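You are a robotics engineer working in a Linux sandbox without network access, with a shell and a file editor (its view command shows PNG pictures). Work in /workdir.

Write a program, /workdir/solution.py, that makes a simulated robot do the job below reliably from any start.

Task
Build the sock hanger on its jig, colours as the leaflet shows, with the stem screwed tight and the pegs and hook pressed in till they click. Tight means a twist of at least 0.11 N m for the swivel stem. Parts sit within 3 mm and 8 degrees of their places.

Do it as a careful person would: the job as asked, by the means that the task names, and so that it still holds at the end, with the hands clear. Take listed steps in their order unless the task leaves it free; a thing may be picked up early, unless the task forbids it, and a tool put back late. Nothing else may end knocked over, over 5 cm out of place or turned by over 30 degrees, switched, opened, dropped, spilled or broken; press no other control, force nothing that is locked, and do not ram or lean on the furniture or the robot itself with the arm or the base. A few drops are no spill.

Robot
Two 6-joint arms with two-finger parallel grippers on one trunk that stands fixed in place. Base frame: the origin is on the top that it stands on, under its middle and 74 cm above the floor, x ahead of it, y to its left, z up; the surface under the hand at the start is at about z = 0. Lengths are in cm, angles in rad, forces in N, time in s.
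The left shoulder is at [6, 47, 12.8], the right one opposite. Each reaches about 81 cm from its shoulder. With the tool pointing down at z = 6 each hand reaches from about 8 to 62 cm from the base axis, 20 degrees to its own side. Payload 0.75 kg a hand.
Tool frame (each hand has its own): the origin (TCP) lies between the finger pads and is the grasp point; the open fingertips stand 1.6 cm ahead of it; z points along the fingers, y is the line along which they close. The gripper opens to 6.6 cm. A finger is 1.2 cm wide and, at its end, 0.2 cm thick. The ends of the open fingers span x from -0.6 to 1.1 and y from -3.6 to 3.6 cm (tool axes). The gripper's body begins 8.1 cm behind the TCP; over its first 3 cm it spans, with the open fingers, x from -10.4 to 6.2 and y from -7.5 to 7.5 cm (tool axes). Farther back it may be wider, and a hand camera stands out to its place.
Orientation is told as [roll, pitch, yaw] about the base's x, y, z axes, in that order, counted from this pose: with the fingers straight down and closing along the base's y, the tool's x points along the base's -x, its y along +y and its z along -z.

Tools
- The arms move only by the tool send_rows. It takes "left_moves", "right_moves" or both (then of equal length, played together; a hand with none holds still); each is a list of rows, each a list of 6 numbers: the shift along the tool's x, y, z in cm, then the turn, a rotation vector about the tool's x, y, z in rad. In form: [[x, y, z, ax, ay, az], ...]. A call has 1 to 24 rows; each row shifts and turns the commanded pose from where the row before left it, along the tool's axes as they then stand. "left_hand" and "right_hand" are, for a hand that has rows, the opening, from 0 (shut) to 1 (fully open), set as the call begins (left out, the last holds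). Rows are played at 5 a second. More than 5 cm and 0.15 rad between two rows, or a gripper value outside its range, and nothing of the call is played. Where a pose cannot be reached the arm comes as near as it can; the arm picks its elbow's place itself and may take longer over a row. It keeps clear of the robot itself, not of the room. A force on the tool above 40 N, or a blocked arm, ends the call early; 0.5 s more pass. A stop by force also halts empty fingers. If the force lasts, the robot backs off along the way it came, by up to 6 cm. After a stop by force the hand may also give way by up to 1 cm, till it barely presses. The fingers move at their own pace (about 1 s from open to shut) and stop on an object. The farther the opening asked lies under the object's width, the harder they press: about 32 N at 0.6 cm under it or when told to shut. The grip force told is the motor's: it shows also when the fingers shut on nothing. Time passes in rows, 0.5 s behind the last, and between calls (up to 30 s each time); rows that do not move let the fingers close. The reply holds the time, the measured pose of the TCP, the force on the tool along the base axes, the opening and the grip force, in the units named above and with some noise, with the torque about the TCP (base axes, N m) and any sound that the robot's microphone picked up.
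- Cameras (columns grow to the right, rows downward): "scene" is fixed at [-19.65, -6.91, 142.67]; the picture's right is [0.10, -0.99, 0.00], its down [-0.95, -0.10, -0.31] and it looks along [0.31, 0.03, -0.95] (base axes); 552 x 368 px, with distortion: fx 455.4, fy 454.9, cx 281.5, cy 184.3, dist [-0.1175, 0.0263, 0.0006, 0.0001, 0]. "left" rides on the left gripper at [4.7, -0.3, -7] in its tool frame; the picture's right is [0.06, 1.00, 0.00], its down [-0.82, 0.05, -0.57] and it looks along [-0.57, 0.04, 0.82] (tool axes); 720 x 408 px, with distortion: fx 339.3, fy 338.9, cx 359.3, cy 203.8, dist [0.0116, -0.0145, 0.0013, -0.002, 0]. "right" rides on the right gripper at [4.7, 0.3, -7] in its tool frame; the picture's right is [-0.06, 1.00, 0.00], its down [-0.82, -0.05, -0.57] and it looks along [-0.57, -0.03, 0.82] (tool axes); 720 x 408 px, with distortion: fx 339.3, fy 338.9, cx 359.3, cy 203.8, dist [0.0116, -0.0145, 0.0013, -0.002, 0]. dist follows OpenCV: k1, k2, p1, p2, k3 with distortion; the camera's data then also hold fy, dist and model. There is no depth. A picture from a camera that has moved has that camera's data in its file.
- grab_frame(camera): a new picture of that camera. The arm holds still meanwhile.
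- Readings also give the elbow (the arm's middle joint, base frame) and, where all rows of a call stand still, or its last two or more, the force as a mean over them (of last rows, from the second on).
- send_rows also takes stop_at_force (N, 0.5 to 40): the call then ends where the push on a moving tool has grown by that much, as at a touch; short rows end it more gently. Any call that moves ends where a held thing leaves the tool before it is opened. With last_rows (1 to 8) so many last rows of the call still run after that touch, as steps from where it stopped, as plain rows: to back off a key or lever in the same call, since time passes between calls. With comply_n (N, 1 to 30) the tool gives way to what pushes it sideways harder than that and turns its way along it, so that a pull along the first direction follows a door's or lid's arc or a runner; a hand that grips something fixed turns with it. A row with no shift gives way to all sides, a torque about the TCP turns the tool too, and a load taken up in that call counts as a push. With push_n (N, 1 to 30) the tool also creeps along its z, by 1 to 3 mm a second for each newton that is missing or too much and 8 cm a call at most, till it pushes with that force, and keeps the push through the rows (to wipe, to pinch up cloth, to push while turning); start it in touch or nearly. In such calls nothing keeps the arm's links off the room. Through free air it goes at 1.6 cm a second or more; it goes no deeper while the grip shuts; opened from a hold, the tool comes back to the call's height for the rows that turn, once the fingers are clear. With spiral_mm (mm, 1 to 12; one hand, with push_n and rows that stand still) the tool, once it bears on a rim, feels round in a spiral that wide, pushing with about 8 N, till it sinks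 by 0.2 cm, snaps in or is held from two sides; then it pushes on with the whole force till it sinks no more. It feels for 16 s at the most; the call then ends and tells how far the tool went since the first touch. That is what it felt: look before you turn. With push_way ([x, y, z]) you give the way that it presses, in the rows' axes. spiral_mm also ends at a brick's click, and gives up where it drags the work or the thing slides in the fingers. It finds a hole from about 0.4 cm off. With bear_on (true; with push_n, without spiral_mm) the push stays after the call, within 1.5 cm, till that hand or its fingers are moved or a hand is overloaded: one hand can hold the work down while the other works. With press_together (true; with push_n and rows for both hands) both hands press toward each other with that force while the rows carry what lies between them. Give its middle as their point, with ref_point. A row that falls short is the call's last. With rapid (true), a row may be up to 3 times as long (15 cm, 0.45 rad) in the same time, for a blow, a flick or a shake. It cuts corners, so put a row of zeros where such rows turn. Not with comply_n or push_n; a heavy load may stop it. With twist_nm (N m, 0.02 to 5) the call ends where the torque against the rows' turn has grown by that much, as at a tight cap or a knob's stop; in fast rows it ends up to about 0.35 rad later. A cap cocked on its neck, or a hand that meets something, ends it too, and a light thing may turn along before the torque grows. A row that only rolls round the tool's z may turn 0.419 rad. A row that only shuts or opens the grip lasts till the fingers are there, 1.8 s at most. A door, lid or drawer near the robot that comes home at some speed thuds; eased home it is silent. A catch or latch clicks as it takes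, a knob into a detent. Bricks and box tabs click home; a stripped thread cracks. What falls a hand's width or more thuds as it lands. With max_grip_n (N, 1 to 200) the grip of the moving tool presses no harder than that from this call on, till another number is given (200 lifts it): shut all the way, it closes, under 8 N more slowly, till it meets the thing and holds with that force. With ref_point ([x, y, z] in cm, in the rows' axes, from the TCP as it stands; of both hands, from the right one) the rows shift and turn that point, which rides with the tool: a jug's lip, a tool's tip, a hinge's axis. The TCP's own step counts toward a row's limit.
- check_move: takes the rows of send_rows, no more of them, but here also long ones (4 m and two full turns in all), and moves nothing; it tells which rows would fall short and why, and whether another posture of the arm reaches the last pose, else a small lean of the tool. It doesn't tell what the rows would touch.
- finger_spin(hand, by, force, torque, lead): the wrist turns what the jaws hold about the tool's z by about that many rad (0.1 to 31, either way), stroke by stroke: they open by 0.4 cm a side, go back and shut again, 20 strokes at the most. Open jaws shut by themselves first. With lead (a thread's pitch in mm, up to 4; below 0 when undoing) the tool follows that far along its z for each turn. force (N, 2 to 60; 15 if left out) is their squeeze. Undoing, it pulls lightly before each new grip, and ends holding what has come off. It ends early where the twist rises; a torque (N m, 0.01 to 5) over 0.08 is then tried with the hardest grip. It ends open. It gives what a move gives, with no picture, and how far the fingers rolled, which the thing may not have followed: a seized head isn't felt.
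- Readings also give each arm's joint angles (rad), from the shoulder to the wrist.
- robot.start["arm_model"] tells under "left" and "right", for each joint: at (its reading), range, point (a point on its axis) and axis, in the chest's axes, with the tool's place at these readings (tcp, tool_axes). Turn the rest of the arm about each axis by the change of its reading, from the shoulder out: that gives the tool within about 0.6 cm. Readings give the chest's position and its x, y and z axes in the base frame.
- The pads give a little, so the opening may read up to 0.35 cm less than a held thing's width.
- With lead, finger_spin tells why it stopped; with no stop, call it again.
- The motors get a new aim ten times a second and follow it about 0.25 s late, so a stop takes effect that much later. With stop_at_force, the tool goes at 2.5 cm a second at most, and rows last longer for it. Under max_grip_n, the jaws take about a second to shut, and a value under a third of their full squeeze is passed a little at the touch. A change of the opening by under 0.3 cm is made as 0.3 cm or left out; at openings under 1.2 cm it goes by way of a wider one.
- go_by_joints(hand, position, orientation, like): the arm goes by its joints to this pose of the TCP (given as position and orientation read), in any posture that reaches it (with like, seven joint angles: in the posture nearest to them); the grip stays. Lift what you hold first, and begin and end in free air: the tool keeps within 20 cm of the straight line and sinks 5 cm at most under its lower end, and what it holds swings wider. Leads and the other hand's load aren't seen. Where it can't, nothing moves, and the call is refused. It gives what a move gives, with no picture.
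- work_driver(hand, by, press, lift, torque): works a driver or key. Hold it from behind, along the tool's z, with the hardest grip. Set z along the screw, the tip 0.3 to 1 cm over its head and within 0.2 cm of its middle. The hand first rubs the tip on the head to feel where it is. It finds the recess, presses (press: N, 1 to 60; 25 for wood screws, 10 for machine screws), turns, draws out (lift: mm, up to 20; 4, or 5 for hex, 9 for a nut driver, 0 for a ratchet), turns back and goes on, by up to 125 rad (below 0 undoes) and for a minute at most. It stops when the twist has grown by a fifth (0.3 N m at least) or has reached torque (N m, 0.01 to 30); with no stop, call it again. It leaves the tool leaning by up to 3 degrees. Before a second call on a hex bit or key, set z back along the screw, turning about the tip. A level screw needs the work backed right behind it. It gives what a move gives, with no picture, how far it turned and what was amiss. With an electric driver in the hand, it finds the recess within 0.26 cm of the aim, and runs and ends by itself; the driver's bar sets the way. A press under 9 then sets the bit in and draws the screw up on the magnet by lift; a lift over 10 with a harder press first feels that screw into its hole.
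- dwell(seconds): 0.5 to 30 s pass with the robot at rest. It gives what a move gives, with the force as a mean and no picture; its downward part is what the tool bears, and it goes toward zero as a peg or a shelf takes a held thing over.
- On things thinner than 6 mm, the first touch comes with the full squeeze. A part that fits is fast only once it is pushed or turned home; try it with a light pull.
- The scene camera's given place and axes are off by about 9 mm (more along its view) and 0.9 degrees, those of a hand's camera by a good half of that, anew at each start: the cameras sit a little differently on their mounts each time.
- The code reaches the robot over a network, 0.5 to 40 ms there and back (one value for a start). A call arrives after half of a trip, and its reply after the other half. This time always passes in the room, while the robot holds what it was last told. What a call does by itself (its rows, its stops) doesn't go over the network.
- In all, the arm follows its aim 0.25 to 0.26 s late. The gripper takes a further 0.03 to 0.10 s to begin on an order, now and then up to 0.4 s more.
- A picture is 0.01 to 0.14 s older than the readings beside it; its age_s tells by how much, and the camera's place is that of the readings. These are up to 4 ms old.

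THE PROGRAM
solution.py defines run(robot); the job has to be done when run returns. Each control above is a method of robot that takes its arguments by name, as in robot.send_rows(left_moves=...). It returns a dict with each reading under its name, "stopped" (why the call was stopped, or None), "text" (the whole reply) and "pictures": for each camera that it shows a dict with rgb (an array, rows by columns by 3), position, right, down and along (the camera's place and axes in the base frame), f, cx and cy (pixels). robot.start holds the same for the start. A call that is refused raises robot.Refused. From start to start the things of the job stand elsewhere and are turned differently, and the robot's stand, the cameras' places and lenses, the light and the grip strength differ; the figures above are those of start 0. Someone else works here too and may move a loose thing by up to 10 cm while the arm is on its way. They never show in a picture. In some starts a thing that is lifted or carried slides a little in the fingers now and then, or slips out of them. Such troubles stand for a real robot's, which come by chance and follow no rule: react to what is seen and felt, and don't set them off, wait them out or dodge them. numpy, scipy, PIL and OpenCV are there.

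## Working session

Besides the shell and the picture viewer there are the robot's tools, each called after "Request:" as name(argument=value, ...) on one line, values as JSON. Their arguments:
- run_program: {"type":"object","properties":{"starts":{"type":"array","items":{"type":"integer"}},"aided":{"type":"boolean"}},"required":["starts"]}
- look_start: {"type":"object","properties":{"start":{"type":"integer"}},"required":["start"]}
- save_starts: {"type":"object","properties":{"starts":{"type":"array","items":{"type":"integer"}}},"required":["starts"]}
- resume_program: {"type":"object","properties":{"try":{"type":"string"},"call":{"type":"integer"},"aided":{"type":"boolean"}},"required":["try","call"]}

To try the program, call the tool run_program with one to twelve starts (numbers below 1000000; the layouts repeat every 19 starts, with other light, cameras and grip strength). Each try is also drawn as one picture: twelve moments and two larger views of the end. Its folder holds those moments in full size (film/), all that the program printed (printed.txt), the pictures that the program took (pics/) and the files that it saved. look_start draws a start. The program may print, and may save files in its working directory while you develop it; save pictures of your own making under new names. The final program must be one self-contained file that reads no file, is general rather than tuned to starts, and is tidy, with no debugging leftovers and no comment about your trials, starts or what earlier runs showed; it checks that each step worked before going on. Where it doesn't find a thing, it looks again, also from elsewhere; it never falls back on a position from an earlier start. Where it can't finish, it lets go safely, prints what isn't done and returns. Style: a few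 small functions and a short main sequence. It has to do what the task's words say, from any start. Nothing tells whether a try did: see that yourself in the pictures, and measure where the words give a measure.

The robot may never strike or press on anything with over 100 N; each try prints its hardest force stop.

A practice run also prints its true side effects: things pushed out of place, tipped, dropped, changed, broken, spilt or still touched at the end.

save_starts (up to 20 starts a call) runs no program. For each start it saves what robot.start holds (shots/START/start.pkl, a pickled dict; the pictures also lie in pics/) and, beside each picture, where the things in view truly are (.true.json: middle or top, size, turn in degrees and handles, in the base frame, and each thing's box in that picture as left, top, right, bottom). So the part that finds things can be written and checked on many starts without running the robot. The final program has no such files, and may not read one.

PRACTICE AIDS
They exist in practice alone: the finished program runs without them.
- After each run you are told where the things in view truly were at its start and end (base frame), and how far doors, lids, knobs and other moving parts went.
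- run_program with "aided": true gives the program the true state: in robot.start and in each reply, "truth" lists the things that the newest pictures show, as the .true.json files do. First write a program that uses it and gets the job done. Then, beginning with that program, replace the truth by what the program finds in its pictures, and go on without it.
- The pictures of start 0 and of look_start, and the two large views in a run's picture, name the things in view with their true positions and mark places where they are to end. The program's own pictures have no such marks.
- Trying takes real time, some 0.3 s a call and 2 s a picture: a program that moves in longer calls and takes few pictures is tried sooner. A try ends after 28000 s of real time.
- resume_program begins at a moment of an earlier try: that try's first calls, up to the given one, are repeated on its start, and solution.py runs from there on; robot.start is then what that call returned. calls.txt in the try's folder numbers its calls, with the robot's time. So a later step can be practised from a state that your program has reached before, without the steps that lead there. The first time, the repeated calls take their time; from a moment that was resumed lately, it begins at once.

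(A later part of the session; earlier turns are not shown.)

```bash
cd /workdir; cat src/a_base.py src/b_vision.py
```

```text
"""Builds the sock hanger on its jig: twelve pegs as the leaflet shows, then the stem, then the hook.

Lengths are in cm and angles in rad. A pose is a 4 x 4 matrix; most helpers also take stacks of poses.
"""
from collections import namedtuple
from contextlib import suppress
from itertools import product

import cv2
import numpy as np
from numpy.linalg import inv, norm
from scipy.optimize import least_squares
from scipy.spatial.transform import Rotation


class Trouble(Exception):
    """A step did not go as planned."""


class NoWay(Trouble):
    """No free path was found."""


class Stopped(Trouble):
    """The robot ended a move early."""


# ---------------------------------------------------------------- poses and solids

X, Y, Z = range(3)
UP = np.array([0.0, 0.0, 1.0])
CHANCE = np.random.default_rng(0)
Solid = namedtuple("Solid", "pose half radius pad")  # a box, widened by a radius round its z axis


def unit(v):
    return v / norm(v, axis=-1, keepdims=True)


def shift(*xyz):
    offset = np.stack(np.broadcast_arrays(*xyz), -1) if len(xyz) == 3 else np.asarray(xyz[0])
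    pose = np.tile(np.eye(4), offset.shape[:-1] + (1, 1))
    pose[..., :3, 3] = offset
    return pose


def turn(axis, angle):
    pose = np.tile(np.eye(4), np.shape(angle) + (1, 1))
    i, j = (axis + 1) % 3, (axis + 2) % 3
    pose[..., i, i] = pose[..., j, j] = np.cos(angle)
    pose[..., j, i], pose[..., i, j] = np.sin(angle), -np.sin(angle)
    return pose


def from_row(row):
    """The pose for a shift followed by a rotation vector."""
    pose = shift(row[..., :3])
    pose[..., :3, :3] = Rotation.from_rotvec(row[..., 3:]).as_matrix()
    return pose


def to_row(pose):
    return np.concatenate([at(pose), Rotation.from_matrix(pose[..., :3, :3]).as_rotvec()], -1)


def at(pose):
    return pose[..., :3, 3]


def between(start, goal, count):
    """So many poses on the straight way from one pose to another, the goal last."""
    return start @ from_row(np.linspace(0, 1, count + 1)[1:, None] * to_row(inv(start) @ goal))


def carry(pose, points):
    return points @ pose[..., :3, :3].swapaxes(-1, -2) + pose[..., None, :3, 3]


def grid(*axes):
    """All combinations of the given values, one array for each axis."""
    return np.array(list(product(*axes)), float).T


def gaps(points, solid):
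    """How far each point lies outside a solid's padding."""
    beyond = np.abs(carry(inv(solid.pose), points)) - solid.half
    out = np.maximum(beyond, 0)
    side = np.hypot(out[:, 0], out[:, 1]) + np.minimum(beyond[:, :2].max(1), 0) - solid.radius
    inside = np.minimum(np.maximum(side, beyond[:, 2]), 0)
    return np.hypot(np.maximum(side, 0), out[:, 2]) + inside - solid.pad


def clearance(balls, solids, most=3.0):
    """The least gap to any solid, for each set of balls (rows of x, y, z, radius)."""
    flat = balls.reshape(-1, 4)
    gap = np.full(len(flat), most, float)
    for solid in solids:
        reach = np.abs(solid.pose[:3, :3]) @ np.add(solid.half, [solid.radius, solid.radius, 0])
        reach, middle = reach + solid.pad + most, at(solid.pose)
        near = np.flatnonzero(flat[:, Z] - flat[:, 3] < middle[Z] + reach[Z])
        for axis in (Y, X):
            near = near[np.abs(flat[near, axis] - middle[axis]) - flat[near, 3] < reach[axis]]
        gap[near] = np.minimum(gap[near], gaps(flat[near, :3], solid) - flat[near, 3])
    return gap.reshape(balls.shape[:-1]).min(-1)


def skin(sections, step, radius):
    """Balls over the surface of a block given by its cross-sections (z, x0, x1, y0, y1)."""
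    def spaced(a, b):
        return np.linspace(a, b, int(np.max(np.abs(np.subtract(b, a))) / step) + 2)
    levels = np.vstack([spaced(a, b)[:-1] for a, b in zip(sections, sections[1:])] + [sections[-1]])
    return np.array([(x, y, z, radius) for z, x0, x1, y0, y1 in levels
                     for x in spaced(x0, x1) for y in spaced(y0, y1)
                     if x in (x0, x1) or y in (y0, y1) or z == levels[0][0]])


def carry_balls(pose, balls):
    points = carry(pose, balls[:, :3])
    return np.concatenate([points, np.broadcast_to(balls[:, 3:], points.shape[:-1] + (1,))], -1)


# ---------------------------------------------------------------- the arms

OPEN = 6.6
TIP = 1.6  # the fingertips' place along the tool's z
FINGER = skin([(TIP, -.42, .82, 0, .2), (-3.8, -2.1, 2.9, 0, 2.2), (-5, -1.8, 2.6, 0, 2.4),
               (-7.5, -1.5, 2.3, 0, 2.4)], 1.2, 0.02)
FINGER_CORNERS = np.vstack([grid((-.45, .85), (0, .25), [TIP]).T, grid((-1.8, 2.2), (0, 2.2), (-3.8, -7)).T])
PALM = np.vstack([skin([(-7.5, -1.3, 2.3, -7.5, 7.5), (-9.8, -1.3, 2.3, -7.5, 7.5)], 1.9, 0.2),
                  skin([(-7.2, 2.3, 6.3, -1.1, 1.1), (-9.6, 2.3, 6.3, -1.1, 1.1)], 1.4, 0.1),
                  skin([(-9.7, -10.2, 2, -3.3, 3.3), (-13.7, -11.6, 2, -3.3, 3.3)], 2.3, 0.5),
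                  [(0, 0, z, 3.6) for z in (-15, -18, -21)]])
FOREARM = np.array([(x, 0, 0, 3.8) for x in range(0, 30, 3)], float)
LOWEST = np.array([-2.9, -1.7, 0.45, -2.95, 0.35, -2.97])  # the wrist stays bent one way
HIGHEST = np.array([2.9, 1.15, 2.95, 2.95, 2.12, 2.97])
DEAD_BAND = np.array([4, 3, 6, 2.5, 2, 3.5]) * 1e-3  # how far friction makes each joint trail its aim,
BAND_BY_REACH = np.array([0, .19, 0, 0, 0, 0]) * 1e-3  # and how much more for each cm that the arm reaches out
GIVE = np.array([3, 3, 5, 12, 15, 30]) * 1e-5  # rad for each N cm on a joint
TRANSIT_ROOM = 2.0


def hand(width):
    finger = FINGER + [0, width / 2, 0, 0]
    return np.vstack([finger, finger * [1, -1, 1, 1], PALM])


class Arm:
    """One arm: its kinematics, corrected by calibration, and its moves."""

    def __init__(self, robot, side):
        self.robot, self.side = robot, side
        self.sign = 1 if side == "left" else -1
        self.shoulder = np.add(robot.start["arm_model"][side]["point"][1], [0, 0, 12.8])
        self.errors = np.zeros(18)  # of the joints' zeros, the shoulder's pose and the camera's pose
        self.load = self.hold = None  # the part in the fingers, and its pose in the tool's frame
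        self.clicked = False
        self.read(robot.start)
        self.aim, self.sag = self.q, np.zeros(6)

    def links(self, q):
        """Poses of the upper arm, the forearm and the tool for joint angles free of error."""
        q = np.moveaxis(q, -1, 0)
        upper = shift(self.shoulder) @ turn(Z, -self.sign * q[0]) @ turn(Y, q[1])
        fore = upper @ shift(6, 0, 30) @ turn(Y, q[2] - np.pi / 2)
        wrist = turn(X, -self.sign * q[3]) @ turn(Y, q[4]) @ turn(X, -self.sign * q[5])
        return upper, fore, fore @ shift(30, 0, 0) @ wrist @ shift(20, 0, 0) @ turn(Y, np.pi / 2)

    def footing(self):
        return shift(self.shoulder) @ from_row(self.errors[6:12]) @ shift(-self.shoulder)

    def tool(self, q=None):
        """Where the tool truly is at these readings of the joints."""
        return self.footing() @ self.links((self.q if q is None else q) + self.errors[:6])[2]

    def joints(self, pose, slack=0):
        """Readings that put the tool at a pose; NaN if it is out of reach."""
        pose = inv(self.footing()) @ pose
        x, y, z = np.moveaxis(at(pose) - 20 * pose[..., :3, Z] - self.shoulder, -1, 0)
        out, upper, kink = np.hypot(x, y), np.hypot(6, 30), np.arctan2(6, 30)
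        span = np.hypot(out, z)
        with np.errstate(invalid="ignore"):
            lift = np.pi / 2 - np.arctan2(z, out) - np.arccos((span ** 2 + 36) / (2 * upper * span)) - kink
            elbow = np.pi - np.arccos((1836 - span ** 2) / (60 * upper)) + kink
        swing = np.arctan2(y, x)
        w = turn(Y, np.pi / 2 - lift - elbow) @ turn(Z, -swing) @ pose @ turn(Y, -np.pi / 2)
        q = np.stack([-self.sign * swing, lift, elbow, -self.sign * np.arctan2(w[..., 1, 0], -w[..., 2, 0]),
                      np.arccos(w[..., 0, 0].clip(-1, 1)), -self.sign * np.arctan2(w[..., 0, 1], w[..., 0, 2])], -1)
        q = q - self.errors[:6]
        return np.where(((q > LOWEST - slack) & (q < HIGHEST + slack)).all(-1, keepdims=True), q, np.nan)

    def jacobian(self, q):
        poses = self.links(q + np.vstack([np.zeros(6), 1e-5 * np.eye(6)]))[2]
        return to_row(inv(poses[0]) @ poses[1:]).T / 1e-5

    def balls(self, q, width, loaded=True):
        """The forearm, the hand and what it holds, as balls."""
        _, fore, tool = (self.footing() @ link for link in self.links(q + self.errors[:6]))
        balls = hand(width)
        if self.load and loaded:
            balls = np.vstack([balls, carry_balls(self.hold, self.load.kind.balls)])
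        return np.concatenate([carry_balls(tool, balls), carry_balls(fore, FOREARM)], -2)

    def fingers(self):
        """The corners of each finger."""
        return [carry(self.tool(), (FINGER_CORNERS + [0, self.width / 2, 0]) * [1, side, 1]) for side in (1, -1)]

    def solids(self, q=None):
        """The arm as an obstacle for the other one."""
        upper, fore, tool = self.links((self.q if q is None else q) + self.errors[:6])
        return [Solid(upper @ shift(3, 0, 15), (6, 4, 19), 0, 3),
                Solid(fore @ shift(15, 0, 0), (18, 4, 4), 0, 3),
                Solid(tool @ shift(.4, 0, -3), (3, 4.5, 4.6), 0, 2),
                Solid(tool @ shift(2.5, 0, -8.6), (3.8, 7.5, 1.3), 0, 2.5),
                Solid(tool @ shift(-4, 0, -12), (7.5, 3.3, 2.3), 0, 2.5),
                Solid(tool @ shift(0, 0, -18), (0, 0, 5), 3.6, 2.5),
                *([Solid(tool @ self.hold, (0, 0, 7.5), 2.5, 1)] if self.load else [])]

    def read(self, reply):
        """Takes in a reply; the joints' coarse readings are sharpened by that of the tool's pose."""
        self.reply, self.width = reply, reply[self.side + "_width"]
        roll, pitch, yaw = reply[self.side + "_orientation"]
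        told = shift(reply[self.side + "_position"]) @ turn(Z, yaw) @ turn(Y, pitch) @ turn(X, roll)
        q = np.delete(reply[self.side + "_joint angles"], 2)
        weights = np.array([.1, .1, .1, 1, 1, 1])
        slope = weights[:, None] * self.jacobian(q)
        miss = weights * to_row(inv(self.links(q)[2]) @ told @ turn(Y, np.pi))
        self.q = q + np.linalg.solve(slope.T @ slope + np.eye(6), slope.T @ miss)

    def spaced(self, corners, fine=1):
        """Joint angles through the corners, near enough to each other to be played as rows."""
        path = []
        for a, b in zip(corners, corners[1:]):
            poses = self.links(np.linspace(a, b, 9))[2]
            steps = to_row(inv(poses[:-1]) @ poses[1:])
            count = 8 * max(norm(steps[:, :3], axis=1).max() / 4, norm(steps[:, 3:], axis=1).max() / .12)
            path.extend(np.linspace(a, b, int(max(count, np.abs(b - a).max() / .15) * fine) + 2)[1:])

    def settle(self):
        """Tells the robot outright to stay where it is, so that its aim is known exactly."""
        told = (self.reply[self.side + name] for name in ("_position", "_orientation", "_joint angles"))
        self.aim = self.q
        self.read(self.robot.go_by_joints(hand=self.side, **dict(zip(("position", "orientation", "like"), told))))

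    def play(self, aims, width=None, **options):
        """Sends the motors through a list of aims, and listens for a click."""
        aims = self.spaced([self.aim, *aims])
        if width is not None:
            options[self.side + "_hand"] = min(width / OPEN, 1.0)
        for part in np.split(aims, range(24, len(aims), 24)):
            poses = self.links(np.vstack([self.aim, part]))[2]
            options[self.side + "_moves"] = np.round(to_row(inv(poses[:-1]) @ poses[1:]), 7).tolist()
            self.read(self.robot.send_rows(**options))
            self.clicked |= any(word in str(self.reply.get("heard")) for word in ("snap", "click"))
            self.aim = part[-1]
            if self.reply["stopped"] or "out of reach" in self.reply["text"] or norm(self.aim - self.q) > .4:
                self.aim = self.q
                raise Stopped(self.reply["stopped"] or "the %s arm did not follow" % self.side)

    def follow(self, path, **options):
        """Moves the joints along a path, aiming beyond it by their sag and their friction; and learns the sag."""
        _, elbow, tool = self.links(path[-1])
        band = DEAD_BAND + BAND_BY_REACH * norm((at(elbow + tool) / 2 - self.shoulder)[:2])
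        gone, way, aims = norm((path[-1] - self.q)[:5]), np.zeros(6), []
        for before, q in zip([self.q, *path], path):
            way = np.clip(way + (q - before) / .004, -1, 1)
            aims.append(q + self.sag + band * way)
        self.play([*aims, aims[-1]], **options)
        if norm(self.reply[self.side + "_wrist_force"]) < 14:
            miss = path[-1] - self.q
            self.sag = self.sag + miss * min(.45 + gone, 1, (.012 + .05 * gone) / np.abs(miss).max())

    def slide(self, goal, step=1.5, **options):
        self.follow(self.line(goal, step), **options)

    def line(self, goal, step):
        """Joint angles along the straight line from the tool's pose to another."""
        move = to_row(inv(self.tool()) @ goal)
        count = int(max(norm(move[:3]) / step, norm(move[3:]) / .08)) + 1
        path = self.joints(between(self.tool(), goal, count), slack=.07)
        if not (np.abs(np.diff([self.q, *path], axis=0)) < .7).all():
            raise Trouble("the %s arm cannot follow the line" % self.side)
        return path

    def trace(self, poses, within=.2):
        """Goes gently through the poses, correcting the tool's place at each."""
        for pose in poses:
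            misses, sag = [at(self.tool() - pose)], self.sag
            while len(misses) < 2 or norm(misses[-1] * [1, 1, .7]) > within and len(misses) < 6:
                self.slide(pose, np.clip(norm(misses[-1]) / 3, .15, .6), stop_at_force=22)
                misses.append(at(self.tool() - pose))
                if len(misses) > 3 and min(misses[-2:] @ unit(misses[-3])) > max(.5, .7 * norm(misses[-3])):
                    self.sag = sag
                    raise Trouble("something is in the way of the %s hand" % self.side)

    def press(self, goal):
        """Pushes straight down to the goal ever harder, eases off, and if nothing clicked tries afresh."""
        for most in (23, 26, 29):
            path = self.line(goal, .3) + self.sag
            give = GIVE * (-UP @ goal[:3, :3] @ self.jacobian(path[-1])[:3])
            self.play(path + np.linspace(3, 8, len(path))[:, None] * give)
            for force in range(12, 53, 4):
                short = (self.tool() - goal)[Z, 3]
                if self.clicked or short < -.5 or self.reply[self.side + "_wrist_force"][Z] > most:
                    break
                self.play([path[-1] + force * give] * 2)
            self.play([self.q + self.sag] * 3)
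            if self.clicked or abs(short) > .8:
                return
            self.trace([shift(0, 0, short + .5) @ goal], .1)

    def grip(self, width, **options):
        for _ in range(2):
            with suppress(Stopped):
                return self.play([self.aim] * 2, width, **options)

    def route(self, goal, solids, width):
        """Corners of a free path to the goal: straight if it can be, else by ever wider detours."""
        ends = clearance(self.balls(np.array([self.q, goal]), width), solids)
        for attempt in range(1000):
            size = .15 + attempt % 90 / 60
            detour = CHANCE.normal([0, -.18, -.3, 0, 0, 0], [.25, .2, .25, .3, .4, .5], (2, 6)) * size
            along = np.sort(CHANCE.uniform(-.5, 1.5, (2, 1)), 0).clip(0, 1)
            vias = (self.q + along * (goal - self.q) + detour).clip(LOWEST, HIGHEST)
            corners = [self.q, *vias[:(attempt > 0) + (attempt > 10)], goal]
            path = self.spaced(corners, fine=2)
            gone = np.cumsum(norm(np.diff([self.q, *path], axis=0), axis=1)) * 4
            need = np.minimum(np.minimum(ends[0] + gone, ends[1] + gone[-1] - gone) - .3, TRANSIT_ROOM)
            if all((clearance(self.balls(path[k::3], width), solids) >= need[k::3]).all()
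                   for k in range(min(3, len(path)))):
                return corners
        raise NoWay("no free way for the %s arm" % self.side)

    def travel(self, goal, solids, width=None):
        corners = self.route(goal, solids, max(self.width, width or 0))
        self.follow(self.spaced(np.repeat(corners, 2, 0)[1:-1]), width=width)  # a pause keeps corners from being cut


# ---------------------------------------------------------------- pictures

def ramp(value, low, high):
    return np.clip((value - low) / (high - low), 0, 1)


def hull(pixels):
    return pixels[cv2.convexHull(pixels.astype(np.float32), returnPoints=False)[:, 0]]


COLOURS = {  # ramps on a pixel's tones, counted from those of the table; the lowest of them counts
    "blue": lambda r, b, light: [ramp(1.6 * b - r, .2, .8)],
    "red": lambda r, b, light: [ramp(r + .8 * b, .35, .65), ramp(light, -2.6, -2.2)],
    "yellow": lambda r, b, light: [ramp(.25 * light - b, .18, .38), ramp(.17 * light - b - r, -.1, .04)],
    "white": lambda r, b, light: [ramp(r + b + .15 * light, .14, .34), ramp(r + b, .1, .2), ramp(b - .5 * r, -.2, -.1),
                                  ramp(r - .5 * b, -.15, -.03), ramp(light, -.8, -.4)],
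    "shaded white": lambda r, b, light: [ramp(r + b, .07, .22), ramp(b - .5 * r, -.2, -.08),
                                         ramp(r - .5 * b, -.12, -.02), ramp(light, -1.3, -.9)],
    "grey": lambda r, b, light: [ramp(np.abs(r - b), .4, .25), ramp(light, -.8, -.5)],
    "jet": lambda r, b, light: [ramp(np.abs(r - b + .05), .5, .35), ramp(light, -.5, -.9)],
    "wood": lambda r, b, light: [ramp(r - .6 * b + .2 * np.minimum(light, 0), .1, .24), ramp(r + b, -.35, -.15),
                                 ramp(r + b, .75, .55)],
    "black": lambda r, b, light: [ramp(light, .1, -.7), ramp(r, .03, .11), ramp(r, .8, .6)],
}


class View:
    """A picture freed of distortion, with its camera's pose and maps of the colours in it."""

    def __init__(self, picture, arm):
        self.focal = np.array([picture["f"], picture.get("fy", picture["f"])])
        self.middle = np.array([picture["cx"], picture["cy"]])
        self.size = picture["rgb"].shape[1::-1]
        lens = np.vstack([np.c_[np.diag(self.focal), self.middle], UP])
        bend = np.array(picture.get("dist", [0.0] * 5))
        maps = cv2.initUndistortRectifyMap(lens, bend, None, lens, self.size, cv2.CV_32FC1)
        self.rgb = cv2.remap(picture["rgb"], *maps, cv2.INTER_LINEAR, borderMode=cv2.BORDER_REPLICATE)
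        told = shift(picture["position"])
        told[:3, :3] = Rotation.from_matrix(np.c_[picture["right"], picture["down"], picture["along"]]).as_matrix()
        self.arm, self.q, self.mount = arm, arm.q, inv(arm.links(arm.q)[2]) @ told
        self.fingers, self.maps = arm.fingers(), {}
        self.place()
        self.uncover()

    def uncover(self):
        """Takes the whole picture into account again, but for its rim and the hand's own fingers."""
        self.clear = np.pad(np.ones(np.subtract(self.size[::-1], 6), np.uint8), 3)
        for points in self.fingers:
            self.hide(points)

    def place(self):
        self.pose = self.arm.tool(self.q) @ self.mount @ from_row(self.arm.errors[12:])

    def project(self, points, camera=None):
        local = carry(inv(self.pose if camera is None else camera), points)
        return local[..., :2] / np.maximum(local[..., 2:], 0.5) * self.focal + self.middle

    def onto(self, pixels, height, camera=None):
        """Where the pixels' rays meet a level plane."""
        camera = self.pose if camera is None else camera
        rays = np.c_[(pixels - self.middle) / self.focal, np.ones(len(pixels))] @ camera[:3, :3].T
        return at(camera) + rays * (height - camera[Z, 3]) / np.minimum(rays[:, 2:], -1e-3)

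    def corners(self, points):
        return hull(self.project(points)).round().astype(np.int32)

    def hide(self, points):
        """Leaves the part of the picture that a convex thing covers out of account."""
        corners = self.corners(points)
        cv2.fillConvexPoly(self.clear, corners, 0)
        cv2.polylines(self.clear, [corners], True, 0, 5)

    def tones(self):
        """Logarithms of red over green, blue over green, and green."""
        red, green, blue = cv2.split(np.log(cv2.GaussianBlur(self.rgb + np.float32(4), (0, 0), .7)))
        return red - green, blue - green, green

    def table_tone(self):
        """The commonest of the greenish tones in the picture."""
        tones, tone = np.dstack(self.tones())[::6, ::6].reshape(-1, 3), np.array([-.2, -.13, 0])
        for _ in range(4):
            tone = np.median(tones[np.argsort(norm((tones - tone)[:, :2], axis=1))[:len(tones) // 5]], 0)
        return tone

    def colour(self, name, blur=0):
        """How surely each pixel has that colour, from 0 to 255."""
        if name not in self.maps:
            tones = [tone - np.float32(table) for tone, table in zip(self.tones(), self.arm.table_tone)]
            self.maps[name] = (255 * np.min(COLOURS[name](*tones), 0)).astype(np.uint8)
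        return cv2.GaussianBlur(self.maps[name], (0, 0), blur) if blur else self.maps[name]

    def keep_new(self, name, backdrop):
        """Keeps of a colour only what differs from an earlier view from the same place, soft shadows apart."""
        now, before = (np.log(cv2.GaussianBlur(view.rgb + np.float32(15), (0, 0), 1)) for view in (self, backdrop))
        spots = carry(self.pose, grid((-15, 15), (-15, 15), [28]).T)  # the camera may have crept a little
        creep = cv2.getPerspectiveTransform(*(view.project(spots).astype(np.float32) for view in (backdrop, self)))
        before = cv2.warpPerspective(before, creep, self.size, borderMode=cv2.BORDER_REPLICATE)
        change = (128 + 100 * (now - before)).clip(0, 255).astype(np.uint8)
        change = cv2.absdiff(change, cv2.medianBlur(change, 81)).max(-1)
        new = self.colour({"white": "grey", "black": "jet"}.get(name, name)) * ramp(change, 7., 20.)
        self.maps[name] = cv2.morphologyEx(new.astype(np.uint8), cv2.MORPH_OPEN, np.ones((3, 3)))

    def fill_gaps(self, name):
        """Fills in narrow gaps in a colour, as that between a peg's legs."""
        self.maps[name] = cv2.morphologyEx(self.colour(name), cv2.MORPH_CLOSE, np.ones((9, 9)))

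    def index(self, points):
        """Where the points show in the flattened picture; those beyond it fall on its rim."""
        lens = np.vstack([np.c_[np.diag(self.focal), self.middle + .5], UP]) @ inv(self.pose)[:3]
        column, row, depth = (lens[:, :3] @ points.reshape(-1, 3).T + lens[:, 3:]).astype(np.float32)
        column, row = ((along / np.maximum(depth, 1e-3)).clip(0, size - 1).astype(np.int32)
                       for along, size in zip((column, row), self.size))
        return (row * self.size[0] + column).reshape(points.shape[:-1])


def evidence(views, colour, points, blur=0):
    """How much each point has the colour, from 0 to 1, in the views that see it; and whether any does."""
    total, seen = np.zeros((2,) + points.shape[:-1], np.uint16)
    for view in views:
        index = view.index(points)
        total += np.take(view.colour(colour, blur) * view.clear, index)
        seen += np.take(view.clear, index)
    return total / np.maximum(seen, 1) / 255, seen > 0


def fit(views, colour, outline, spread, blurs):
    """Finds the numbers, each near zero, with which a shape covers just what has its colour.

    outline(view, numbers, pixels) tells how far the pixels lie outside the shape, in pixels.
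    """
    steps = np.zeros(len(spread) + 1)

    def outside(view, steps, pixels):  # the last number widens the shape, as colours bleed
        return outline(view, steps[:-1] * spread, pixels) - .2 * steps[-1]
    for blur in blurs:
        samples = []
        for view in views:
            pixels = band(view, lambda pixels: outside(view, steps, pixels), 2 * blur + 1)
            pixels = CHANCE.permutation(pixels)[:int(6000 / blur)]
            samples.append((view, pixels, view.colour(colour, blur / 2)[pixels[:, 1], pixels[:, 0]] / 255))

        def misfit(trial):
            return np.concatenate([.5 - .5 * np.tanh(outside(view, trial, pixels) / blur) - shade
                                   for view, pixels, shade in samples] + [trial])
        steps = least_squares(misfit, steps, max_nfev=6, ftol=1e-3, xtol=1e-3, loss="soft_l1", f_scale=.3).x
    return steps[:-1] * spread


def band(view, outside, width):
    """The pixels in clear view that lie within some width of an outline."""
    coarse = np.mgrid[3:view.size[0] - 3:7, 3:view.size[1] - 3:7].reshape(2, -1).T
    coarse = coarse[np.abs(outside(coarse)) < width + 5]
    pixels = (coarse[:, None] + np.mgrid[-3:4, -3:4].reshape(2, -1).T).reshape(-1, 2)
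    return pixels[(np.abs(outside(pixels)) < width) & (view.clear[pixels[:, 1], pixels[:, 0]] > 0)]


# ---------------------------------------------------------------- the ring, and calibration on it

RING_BOTTOM, RING_TOP = 7.6, 8.35
EYES = np.array([(radius * np.cos(k * np.pi / 4), radius * np.sin(k * np.pi / 4), RING_TOP)
                 for radius, first in ((6, 1), (11.5, 0), (11.5, 1)) for k in range(first, 8, 2)])
ERROR_SPREAD = np.repeat([.05, .05, .3, .005, .6, .01], 3)


def ring_outside(x, y):
    """How far points lie outside the ring, seen from above."""
    x, y = np.maximum(np.abs(x), np.abs(y)), np.minimum(np.abs(x), np.abs(y))
    out = np.hypot(x, y)
    eye = np.min([np.hypot(x - a, y - b) for a, b, _ in EYES[::4]], 0)
    parts = [np.abs(out - 11.5) - .37, np.abs(out - 6) - .335, np.maximum(y - .445, out - 11.5),
             eye - 1.4, out - 1.8]
    return np.maximum(np.min(parts, 0), .975 - eye)


def ring_match(view, poses, blur):
    """How well the ring, at each of some poses, matches the blue in a view."""
    points = np.random.default_rng(0).uniform([-14, -14, 8], [14, 14, 8], (500, 3))
    pattern = ramp(ring_outside(points[:, X], points[:, Y]), .6, -.2)
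    blue = evidence([view], "blue", carry(poses, points), blur)[0]
    blue, pattern = blue - blue.mean(1, keepdims=True), pattern - pattern.mean()
    return blue @ pattern / (norm(blue, axis=1) + 1) / norm(pattern)


def find_ring(view, around, reach, yaws):
    """The ring's pose as a view shows it, or None."""
    x, y = grid(*[np.arange(-reach, reach, .6)] * 2)
    blur = .35 * view.focal[0] / norm(at(view.pose) - at(around))
    places = around @ shift(x, y, 0)
    places = places[np.argsort(-evidence([view], "blue", at(places) + 8 * UP, 2 * blur)[0])[:150]]
    poses = np.concatenate([places @ turn(Z, yaw) @ shift(0, 0, z) for yaw in yaws for z in (-1, 0, 1)])
    match = ring_match(view, poses, blur)
    return poses[match.argmax()] if match.max() > .3 else None


def camera_by_ring(view, ring, blurs=(7, 4, 2.5, 1.3, 1.3)):
    """The camera's pose in the ring's frame, found from a near guess at the ring's pose; or None."""
    camera = inv(ring) @ view.pose
    pivot = shift(0, 0, norm(at(camera) - 8 * UP))

    def outline(view, row, pixels):
        trial = camera @ pivot @ from_row(row) @ inv(pivot)
        low, high = view.onto(pixels, RING_BOTTOM, trial), view.onto(pixels, RING_TOP, trial)
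        points = np.array([low, (low + high) / 2, high])
        return ring_outside(points[..., X], points[..., Y]).min(0) * view.focal[0] / norm(low - at(trial), axis=1)
    row = fit([view], "blue", outline, np.array([2, 2, 2, .1, .1, .1]), blurs)
    camera = camera @ pivot @ from_row(row) @ inv(pivot)
    return camera if ring_match(view, (view.pose @ inv(camera))[None], 2)[0] > .5 else None


def solve_errors(arms, ring, sightings):
    """Sets the arms' errors so that their cameras' poses agree with those that the ring showed.

    Returns the ring's pose and how badly each sighting fits.
    """
    ahead, scales = shift(0, 0, 25), np.array([.03, .03, .05, .004, .004, .002])

    def ring_at(steps):
        return ring @ shift(3 * steps[-3], 3 * steps[-2], 0) @ turn(Z, .1 * steps[-1])

    def misfit(steps):
        for arm, errors in zip(arms, steps[:-3].reshape(2, -1)):
            arm.errors = errors * ERROR_SPREAD
        for view, _ in sightings:
            view.place()
        misses = [inv(ring_at(steps) @ camera @ ahead) @ view.pose @ ahead for view, camera in sightings]
        return np.r_[(to_row(np.array(misses)) / scales).ravel(), steps]
    steps = np.r_[np.concatenate([arm.errors / ERROR_SPREAD for arm in arms]), 0, 0, 0]
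    steps = least_squares(misfit, steps, loss="soft_l1", f_scale=3, max_nfev=12, ftol=1e-4).x
    return ring_at(steps), norm(misfit(steps)[:-len(steps)].reshape(-1, 6), axis=1)
```

```bash
cd /workdir; cat src/c_things.py src/d_bench.py
```

```text
# ---------------------------------------------------------------- the things, and how they are found

class Kind:
    """The shape of a thing, made of convex pieces, and the ways in which it may stand or lie."""

    def __init__(self, name, rests, rods=(), boxes=(), inside=None, outside=()):
        self.name, self.rests, self.solids, balls = name, rests, list(boxes), []
        self.pieces = self.covers = [box_corners(solid) for solid in boxes]
        for a, b in np.array(rods, float):
            length, around = norm(b[:3] - a[:3]), np.arange(16) * np.pi / 8
            pose = shift((a + b)[:3] / 2) @ turn(Y, np.arctan2(b[X] - a[X], b[Z] - a[Z]))
            self.solids.append(Solid(pose, (0, 0, length / 2), (a[3] + b[3]) / 2, 0))
            self.pieces.append(carry(pose, np.array([(r * np.cos(t), r * np.sin(t), z) for t in around
                                                     for z, r in ((-length / 2, a[3]), (length / 2, b[3]))])))
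            balls.extend(np.linspace(a, b, int(length) + 3)[1:-1])
        self.balls = np.array(balls)
        around = at(turn(Z, np.arange(6) * np.pi / 3) @ shift(.6, 0, 0))
        self.body = np.array([ball[:3] + ball[3] * way for ball in balls for way in around])
        self.inside = self.balls[:, :3] if inside is None else np.array(inside, float)
        self.outside = np.array(outside, float).reshape(-1, 3)

    def outline(self, view, pose, pixels):
        """How far the pixels lie outside the thing's picture."""
        distances = []
        for piece in self.pieces:
            corners = hull(view.project(carry(pose, piece)))
            normals = unit(np.roll(corners, -1, 0) - corners)[:, ::-1] * [1, -1]
            distances.append((pixels @ normals.T - (corners * normals).sum(1)).max(1))
        return np.min(distances, 0)


def drum(z0, r0, z1, r1):
    return (0, 0, z0, r0), (0, 0, z1, r1)


def box(x, y, z, *half):
    return Solid(shift(x, y, z), half, 0, 0)


def box_corners(solid):
    return carry(solid.pose, grid(*[(-half, half) for half in solid.half]).T)


STAND_TOP = 7.4
ARC = [(2.1 * np.cos(t), 0, 5.3 + 2.1 * np.sin(t), .42) for t in np.linspace(-np.pi / 2, 3.5, 10)]
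PEG = Kind("peg", [shift(0, 0, 1.25) @ turn(Y, -1.44)],
           rods=[drum(-.7, 1.2, .7, 1.2), drum(-1.7, .85, 0, .87), drum(-6.9, .4, -1, .65)],
           inside=[(0, y, z) for y in (-.8, 0, .8) for z in (-.35, .35)] + [(0, 0, -1.3 - .7 * k) for k in range(8)],
           outside=[(0, y * side, z) for side in (1, -1) for y, z in
                    ((.6, 1.6), (1.9, 0), (1.3, -2.8), (1.2, -4), (1.1, -5.2), (1.1, -6.3), (.3, -7.7))])
PEG.balls = np.insert(PEG.balls, 4, (0, 0, -6.7, .4), 0)  # the very tip of its tail, which catches under edges
STEM = Kind("stem", [shift(0, 0, 3.7), shift(0, 0, STAND_TOP + 3.7), shift(0, 0, 1.3) @ turn(Y, np.pi / 2)],
            rods=[drum(-3.7, 1.3, 1.3, 1.3), drum(0, .38, 2.5, .38)],
            inside=grid((-.7, .7), (-.7, .7), (-3, -1, 1)).T, outside=grid((-2.5, 2.5), (-2.5, 2.5), (-1, 1)).T)
HOOK = Kind("hook", [shift(0, 0, 1.5), shift(0, 0, STAND_TOP + 1.5), shift(0, 0, 1.1) @ turn(X, 1.66)],
            rods=[drum(-1.5, 1.1, .85, 1.1), drum(0, .45, 3.4, .42), *zip(ARC, ARC[1:])])
BLOCK = box(0, 0, -3.7, 11, 5.8, 3.7)  # the space that a stand takes up
STAND = Kind("stand", [shift(0, 0, STAND_TOP)], boxes=[BLOCK],
             inside=grid((-10, -7, -2.7, 2.7, 7, 10), (-4.8, 0, 4.8), [0]).T,
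             outside=np.vstack([grid((-9, -3, 3, 9), (-7.3, 7.3), [0]).T, grid((-12.5, 12.5), (-4, 0, 4), [0]).T]))
STAND.solids = [box(0, 0, -.7, 11, 5.8, .7), box(10.3, 0, -3.7, .7, 5.8, 3.7), box(-10.3, 0, -3.7, .7, 5.8, 3.7),
                box(0, 0, -7.2, 11, 5.8, .2)]  # its long sides are open, and a peg may lie on its floor
STAND.covers = [box_corners(solid) for solid in STAND.solids[:3]]
LEAFLET = Kind("leaflet", [turn(Y, np.pi / 6) @ shift(0, 0, 13)],
               boxes=[box(.1, 0, 2.5, .1, 21, 15),
                      Solid(shift(0, 0, -13) @ turn(Y, -np.pi / 6) @ shift(10, 0, .1), (9.6, 21, .1), 0, 0)],
               inside=np.vstack([grid([0], (-19.5, -11, -1, 9, 19.5), (-11, -2.5, 2.5, 10.5)).T]),
               outside=np.vstack([grid([-.5], (-18, -9, 0, 9, 18), [-14]).T, grid([0], (-23, 23), (-11, -7, -3)).T]))
JIG = Kind("jig", [], rods=[drum(0, 13, 1.2, 13), drum(0, 12.05, RING_TOP, 12.05), drum(RING_TOP, .9, 10.2, .9),
                            *[((x, y, RING_BOTTOM, 1.4), (x, y, z, 1.4)) for x, y, z in EYES[4:]]])
FOOT = Kind("foot", [], rods=[drum(0, 11.2, .7, 11.2), drum(0, 8, 17, 8)])
FOOT.solids[0] = Solid(shift(0, 0, 4.5), (0, 0, 4.5), 11.7, 0)  # the room that the robot keeps round it
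MAST = Kind("mast", [], rods=[drum(0, 6, 8, 6), ((0, 0, 0, 3.5), (-3, 0, 20, 3.5))])
FLAT = (.5, .5, 0, 0, 0, .2)  # how freely a thing shifts and turns in a fit


class Thing:
    def __init__(self, kind, colour, pose):
        self.kind, self.colour, self.pose = kind, colour, pose

    def __str__(self):
        return "%s %s" % (self.colour, self.kind.name)

    def solids(self, pad=0):
        return [solid._replace(pose=self.pose @ solid.pose, pad=pad) for solid in self.kind.solids]

    def hide_in(self, views):
        for view, piece in product(views, self.kind.covers):
            view.hide(carry(self.pose, piece))

    def match(self, views, poses=None):
        """How much more the thing's colour shows inside it than around it, and how much of it is in view."""
        poses = self.pose if poses is None else poses
        inside, seen = evidence(views, self.colour, carry(poses, self.kind.inside))
        outside = evidence(views, self.colour, carry(poses, self.kind.outside))[0]
        return inside.mean(-1) - outside.sum(-1) / max(len(self.kind.outside), 1), seen.mean(-1)

    def lacks(self, view):
        """How much of the thing is in view but has not its colour."""
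        inside, seen = evidence([view], self.colour, carry(self.pose, self.kind.inside))
        return np.mean(seen & (inside < .2))

    def support(self, views):
        """How many of the pixels that the thing covers have its colour, less those that have not."""
        total = 0
        for view in views:
            shape = np.zeros_like(view.clear)
            for piece in self.kind.pieces:
                cv2.fillConvexPoly(shape, view.corners(carry(self.pose, piece)), 1)
            total += np.sum(np.where(view.colour(self.colour)[shape & view.clear > 0] > 50, 1, -.6))
        return total

    def refine(self, views, spread, frame=np.eye(4), blurs=(5, 2.5, 1.3)):
        """Fits the pose to the views; the spread tells how freely it may shift and turn along a frame's axes."""
        free, pivot = np.flatnonzero(spread), shift(at(self.pose) - at(frame)) @ frame

        def moved(numbers):
            return pivot @ from_row(np.bincount(free, numbers, 6)) @ inv(pivot) @ self.pose

        def outline(view, numbers, pixels):
            return self.kind.outline(view, moved(numbers), pixels)
        self.pose = moved(fit(views, self.colour, outline, np.array(spread)[free], blurs))

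    def refine_at_rest(self, views):
        """Fits the pose of a thing that stands or lies; a peg is also tried end for end."""
        self.refine(views, FLAT)
        if self.kind is PEG:
            middle = shift(at(self.pose @ shift(0, 0, -3.1)))
            turned = Thing(PEG, self.colour, middle @ turn(Z, np.pi) @ inv(middle) @ self.pose)
            turned.refine(views, FLAT)
            if turned.support(views) > 1.12 * abs(self.support(views)):
                self.pose = turned.pose


def find(views, kind, colour, count, least=.45):
    """Up to so many things of a kind and colour, the clearest first. They are then hidden in the views."""
    step = .5 if len(kind.balls) else 1.5
    x, y = grid(np.arange(3, 75, step), np.arange(-56, 56, step))
    rests = np.repeat([shift(0, 0, rest[Z, 3]) @ shift(-at(rest)) @ rest for rest in kind.rests], len(x), 0)
    places = np.tile(shift(x, y, 0), (len(kind.rests), 1, 1))
    likely = evidence(views, colour, at(places) + at(rests))[0] > .45
    poses = (places[likely] @ turn(Z, np.arange(0, 6.2, np.pi / 18))[:, None] @ rests[likely]).reshape(-1, 4, 4)
    found = []
    for _ in range(count + 3):
        match = Thing(kind, colour, None).match(views, poses)[0]
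        poses = poses[np.argsort(-match)[:min(np.sum(match > least - .15), 3000)]]
        if len(found) == count or not len(poses):
            break
        thing = Thing(kind, colour, poses[0])
        near = sorted(views, key=lambda view: norm(at(view.pose) - at(poses[0])) / (thing.match([view])[1] + .01))
        thing.refine_at_rest(near[:4])
        if thing.match(views)[0] > least:
            found.append(thing)
            thing.hide_in(views)
        poses = poses[norm(at(poses) - at(poses[0]), axis=1) > 1]
    return found


# ---------------------------------------------------------------- the bench

WALLS = [box(82, 0, 50, 10, 90, 50), box(30, 67, 50, 90, 10, 50), box(30, -67, 50, 90, 10, 50),
         Solid(shift(-2, 0, 50), (0, 0, 50), 6, 0)]
TABLE = box(30, 0, -5, 90, 90, 5)
UNSEEN = [box(45, 0, 8, 37, 50, 9), box(70, 0, 14, 15, 40, 14)]  # kept clear of till the things are found
PARK = np.array([.15, -.35, 1.55, 0, 1.7, 0])
WANTED = [(STEM, "black", 1), (HOOK, "blue", 1), (STAND, "wood", 2), (LEAFLET, "white", 1),
          (PEG, "red", 4), (PEG, "yellow", 4), (PEG, "white", 4)]
AROUND = np.arange(0, 6.2, np.pi / 4)


def cameras(target, azimuths, tilts, distances, rolls=np.arange(-3, 3.2, .4)):
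    """Poses of a camera that looks at a point."""
    azimuth, tilt, distance, roll = grid(azimuths, tilts, distances, rolls)
    return shift(target) @ turn(Z, azimuth) @ turn(Y, tilt) @ shift(0, 0, distance) @ turn(X, np.pi) @ turn(Z, roll)


def screened(points, poses, solids, shares):
    """For each camera pose, the share of the points with a solid on some stretch of the line toward it."""
    spots = np.linspace(*shares, 12)[:, None] * (at(poses)[:, None, None] - points[:, None]) + points[:, None]
    return np.mean(clearance(np.insert(spots, 3, 0, -1), solids, .1) < 0, 1)


class Bench:
    """The two arms, and what is known of the things between them."""

    def __init__(self, robot):
        self.robot, self.arms = robot, [Arm(robot, "left"), Arm(robot, "right")]
        self.fixed = [Thing(FOOT, None, shift(6, 47, 0)), Thing(FOOT, None, shift(6, -47, 0)),
                      Thing(MAST, None, shift(-2, 0, 0))]
        self.ring, self.loose, self.unseen = None, [], UNSEEN
        self.placed, self.begun = {}, None  # the parts on the ring, by their seats; and the seat last worked on
        self.move, self.failed = None, []  # the move last begun, and those that led to trouble
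        self.dragged = {}  # how far each stand was moved, told by its being on the left
        for arm in self.arms:
            view = View(robot.start["pictures"][arm.side], arm)
            arm.mount, arm.table_tone = view.mount, view.table_tone()

    def other(self, arm):
        return self.arms[arm is self.arms[0]]

    def things(self):
        return self.fixed + list(self.placed.values()) + self.loose

    def all(self, kind, colour):
        return [thing for thing in self.loose if (thing.kind, thing.colour) == (kind, colour)]

    def solids(self, but=()):
        return WALLS + self.unseen + [solid for thing in self.things() if thing not in but for solid in thing.solids()]

    def go(self, arm, q, width=None):
        arm.travel(q, [TABLE, *self.solids(), *self.other(arm).solids()], width)

    def park(self, *arms):
        for arm in arms:
            if np.abs(arm.q - PARK).max() > .15:
                self.go(arm, PARK)

    def picture(self, arm):
        return View(self.robot.grab_frame(camera=arm.side)["pictures"][arm.side], arm)

    def postures(self, arm, poses, also=()):
        """The postures that put the arm's camera at the poses; NaN unless they are well clear of everything."""
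        q, solids = arm.joints(poses @ inv(arm.mount)), [TABLE, *self.solids(), *self.other(arm).solids(), *also]
        able = np.flatnonzero(np.isfinite(q[:, 0]))
        q[able[clearance(arm.balls(q[able], OPEN), solids) < 2.5]] = np.nan
        return q

    def look(self, arm, poses, costs=0, also=()):
        """A view from the best of some camera poses, in a list that is empty if none can be reached."""
        q = self.postures(arm, poses, also)
        costs = costs + .1 * norm(q - arm.q, axis=1)
        for k in np.argsort(costs)[:np.isfinite(costs).sum()][:12:4]:
            with suppress(NoWay):
                self.go(arm, q[k], OPEN)
                return [self.picture(arm)]
        return []

    def look_across(self, arm, part, sides, holder=(), costs=0):
        """A view from one of some sides on a part above the ring, with nothing before it nor the leaflet behind."""
        points = carry(part.pose, part.kind.balls[[0, len(part.kind.balls) // 2, -1], :3])
        points[:, Z] = np.maximum(points[:, Z], RING_TOP + 1)
        poses = cameras(points.mean(0), sides, (.85, 1, 1.15), (18, 22, 27))
        before = [*self.solids([part]), *(solid._replace(pad=.3) for solid in holder[3:6])]
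        costs = np.repeat(costs + 0 * sides, len(poses) // len(sides)) + 3 * screened(points, poses, before, (.1, .9))
        costs += screened(points, poses, self.all(LEAFLET, "white")[0].solids(2.5), (0, -1.8))
        costs += .03 * norm(at(poses) - points[0], axis=1) + .5 * poses[:, Z, Z] ** 2
        return self.look(arm, poses, costs, holder)

    def look_down(self, spots):
        views = []
        for arm in self.arms:
            self.park(self.other(arm))
            mine = [spot for spot in spots if (spot[Y] > 0) == (arm.sign > 0)]
            while mine:
                mine.sort(key=lambda spot: -norm(spot - at(arm.tool())[:2]))
                spot = np.r_[mine.pop(), 0]
                poses = cameras(spot, AROUND[::2], (0, .15, .3), (33, 37) if self.unseen else (23, 28, 33, 37))
                patch = spot + grid(*[(-2, -1.2, 0, 1.2, 2)] * 2, [1]).T
                costs = screened(patch, poses, self.solids(), (.06, .4)) + .015 * np.maximum(32 - poses[:, Z, 3], 0)
                views += self.look(arm, poses, costs)
        return views

    def find_things(self, views):
        """Finds everything anew. Returns how many things are missing."""
        self.loose = []
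        for view in views:
            view.uncover()
        for thing in self.things():
            thing.hide_in(views)
        for kind, colour, count in WANTED:
            count -= sum((part.kind, part.colour) == (kind, colour) for part in self.placed.values())
            self.loose += find(views, kind, colour, count)
        self.loose = [thing for thing in self.loose if self.possible(thing)]
        self.unseen = UNSEEN * (sum(thing.kind in (STEM, HOOK, STAND, LEAFLET) for thing in self.things()) < 5)
        return sum(count for _, _, count in WANTED) - len(self.loose) - len(self.placed)

    def possible(self, thing):
        """Whether a part that seems to be seen could be there, and not within a stand or the like."""
        bulky = [solid for other in self.fixed + self.all(STAND, "wood") for solid in other.solids()]
        least = -1.4 if thing.kind is PEG else -.8
        return not len(thing.kind.balls) or clearance(carry_balls(thing.pose, thing.kind.balls), bulky) > least

    def survey(self):
        """Looks the bench over; where things are missing, also along the stands and the jig, and farther out."""
        self.loose, self.unseen = [], UNSEEN
        views = self.look_down(grid((16, 31, 46), (-40, -27, -14, 14, 27, 40)).T)
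        for arm in self.arms:
            views += self.look(arm, cameras([55, 8 * arm.sign, 8], (2.8, 3.1, 3.4), (.5, .7, .9), (26, 31)))
            self.park(arm)
        if self.find_things(views):
            edges = np.vstack([grid((-7, 7), (-6.5, 6.5), [0]).T, grid((-13.4, 13.4), [0], [0]).T])
            spots = [carry(stand.pose, edges) for stand in self.all(STAND, "wood")]
            spots.append(at(self.ring @ turn(Z, AROUND) @ shift(16, 0, 0)))
            views += self.look_down(np.vstack(spots)[:, :2])
            if self.find_things(views):
                views += self.look_down(np.vstack([grid((24, 40, 56), (-50, 50)).T, grid([57], (-33, -17, 17, 33)).T]))
                self.find_things(views)
        if len(self.all(STAND, "wood")) < 2 or not self.all(LEAFLET, "white"):
            raise Trouble("the stands and the leaflet were not all found")
        self.unseen = []

    def check(self, view):
        """Brings what is known into line with a new view."""
        for thing in self.things():
            if thing not in self.loose or self.confirm(thing, view):
                thing.hide_in([view])
            elif thing.kind is PEG:
                self.loose.remove(thing)
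            else:
                raise Trouble("the %s is not where it was" % thing)
        for kind, colour, _ in WANTED[-3:]:
            self.loose += find([view], kind, colour, 2, .65)

    def confirm(self, thing, view):
        """Fits a thing's pose anew if the view shows it well. Returns whether it is still about where it was."""
        before, (match, seen) = thing.pose, thing.match([view])
        near = norm(at(view.pose - thing.pose)) < 2 * view.pose[Z, 3]
        if thing.kind is not PEG and thing.lacks(view) > (.5 if len(thing.kind.balls) else .15):
            return False
        if thing.kind is STAND and near and seen > .2:
            thing.refine([view], (.4, .4, 0, 0, 0, .03), blurs=(12, 5, 2))
            return norm(at(thing.pose - before)) < 1
        if near and seen > .55 and match > .4 * seen:
            if thing.kind is PEG and thing.colour == "white" and at(inv(thing.pose) @ view.pose)[Z] > 2:
                view.hide(carry(thing.pose, PEG.pieces[0][1::2]))  # its shaded end looks like the table
            thing.refine_at_rest([view])
        return not (near and thing.kind is PEG and thing.lacks(view) > .25)


def varied(postures, count):
    """So many of the postures, as unlike each other as can be."""
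    postures = postures[np.isfinite(postures[:, 0])]
    chosen = [postures[0]]
    for _ in range(count):
        apart = norm((postures[:, None] - chosen) * [2, 2, 2, 1, 1, .4], axis=-1).min(1)
        chosen.append(postures[apart.argmax()])
    return sorted(chosen[1:], key=lambda q: q[5])


def locate_ring(bench):
    """The ring's rough pose."""
    for arm in bench.arms:
        arm.settle()
        bench.go(arm, PARK, OPEN)
        arm.table_tone = bench.picture(arm).table_tone()
    for x, y in ((35, 0), (27, 8), (27, -8), (43, 8), (43, -8)):
        arm = bench.arms[y < 0]
        bench.park(bench.other(arm))
        for view in bench.look(arm, cameras([x, y, 8], AROUND, (.1, .3, .5), [35])):
            ring = find_ring(view, shift(x, y, 0), 20, np.arange(-.75, .8, .15))
            if ring is not None:
                return shift(0, 0, -ring[Z, 3]) @ ring
    raise Trouble("the ring was not found")


def calibrate(bench):
    """Looks at the ring from many postures, to learn its pose and the errors of the arms' readings."""
    ring, sightings, misses = locate_ring(bench), [], []
    for arm in bench.arms:
        bench.park(bench.other(arm))
        poses = cameras(at(ring) + 8 * UP, AROUND, (.1, .4, .7), (22, 27, 33), np.arange(-3, 3.2, .7))
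        for q in varied(bench.postures(arm, poses), 10):
            bench.go(arm, q, OPEN)
            view = bench.picture(arm)
            rough = find_ring(view, ring, 7, (-.08, 0, .08))
            camera = None if rough is None else camera_by_ring(view, rough)
            if camera is not None:
                sightings.append((view, camera))
                ring, misses = solve_errors(bench.arms, ring, sightings)
    if np.sum(np.less(misses, 8)) < 16:
        raise Trouble("the views of the ring do not agree")
    bench.ring = ring
    bench.fixed.append(Thing(JIG, None, ring))
```

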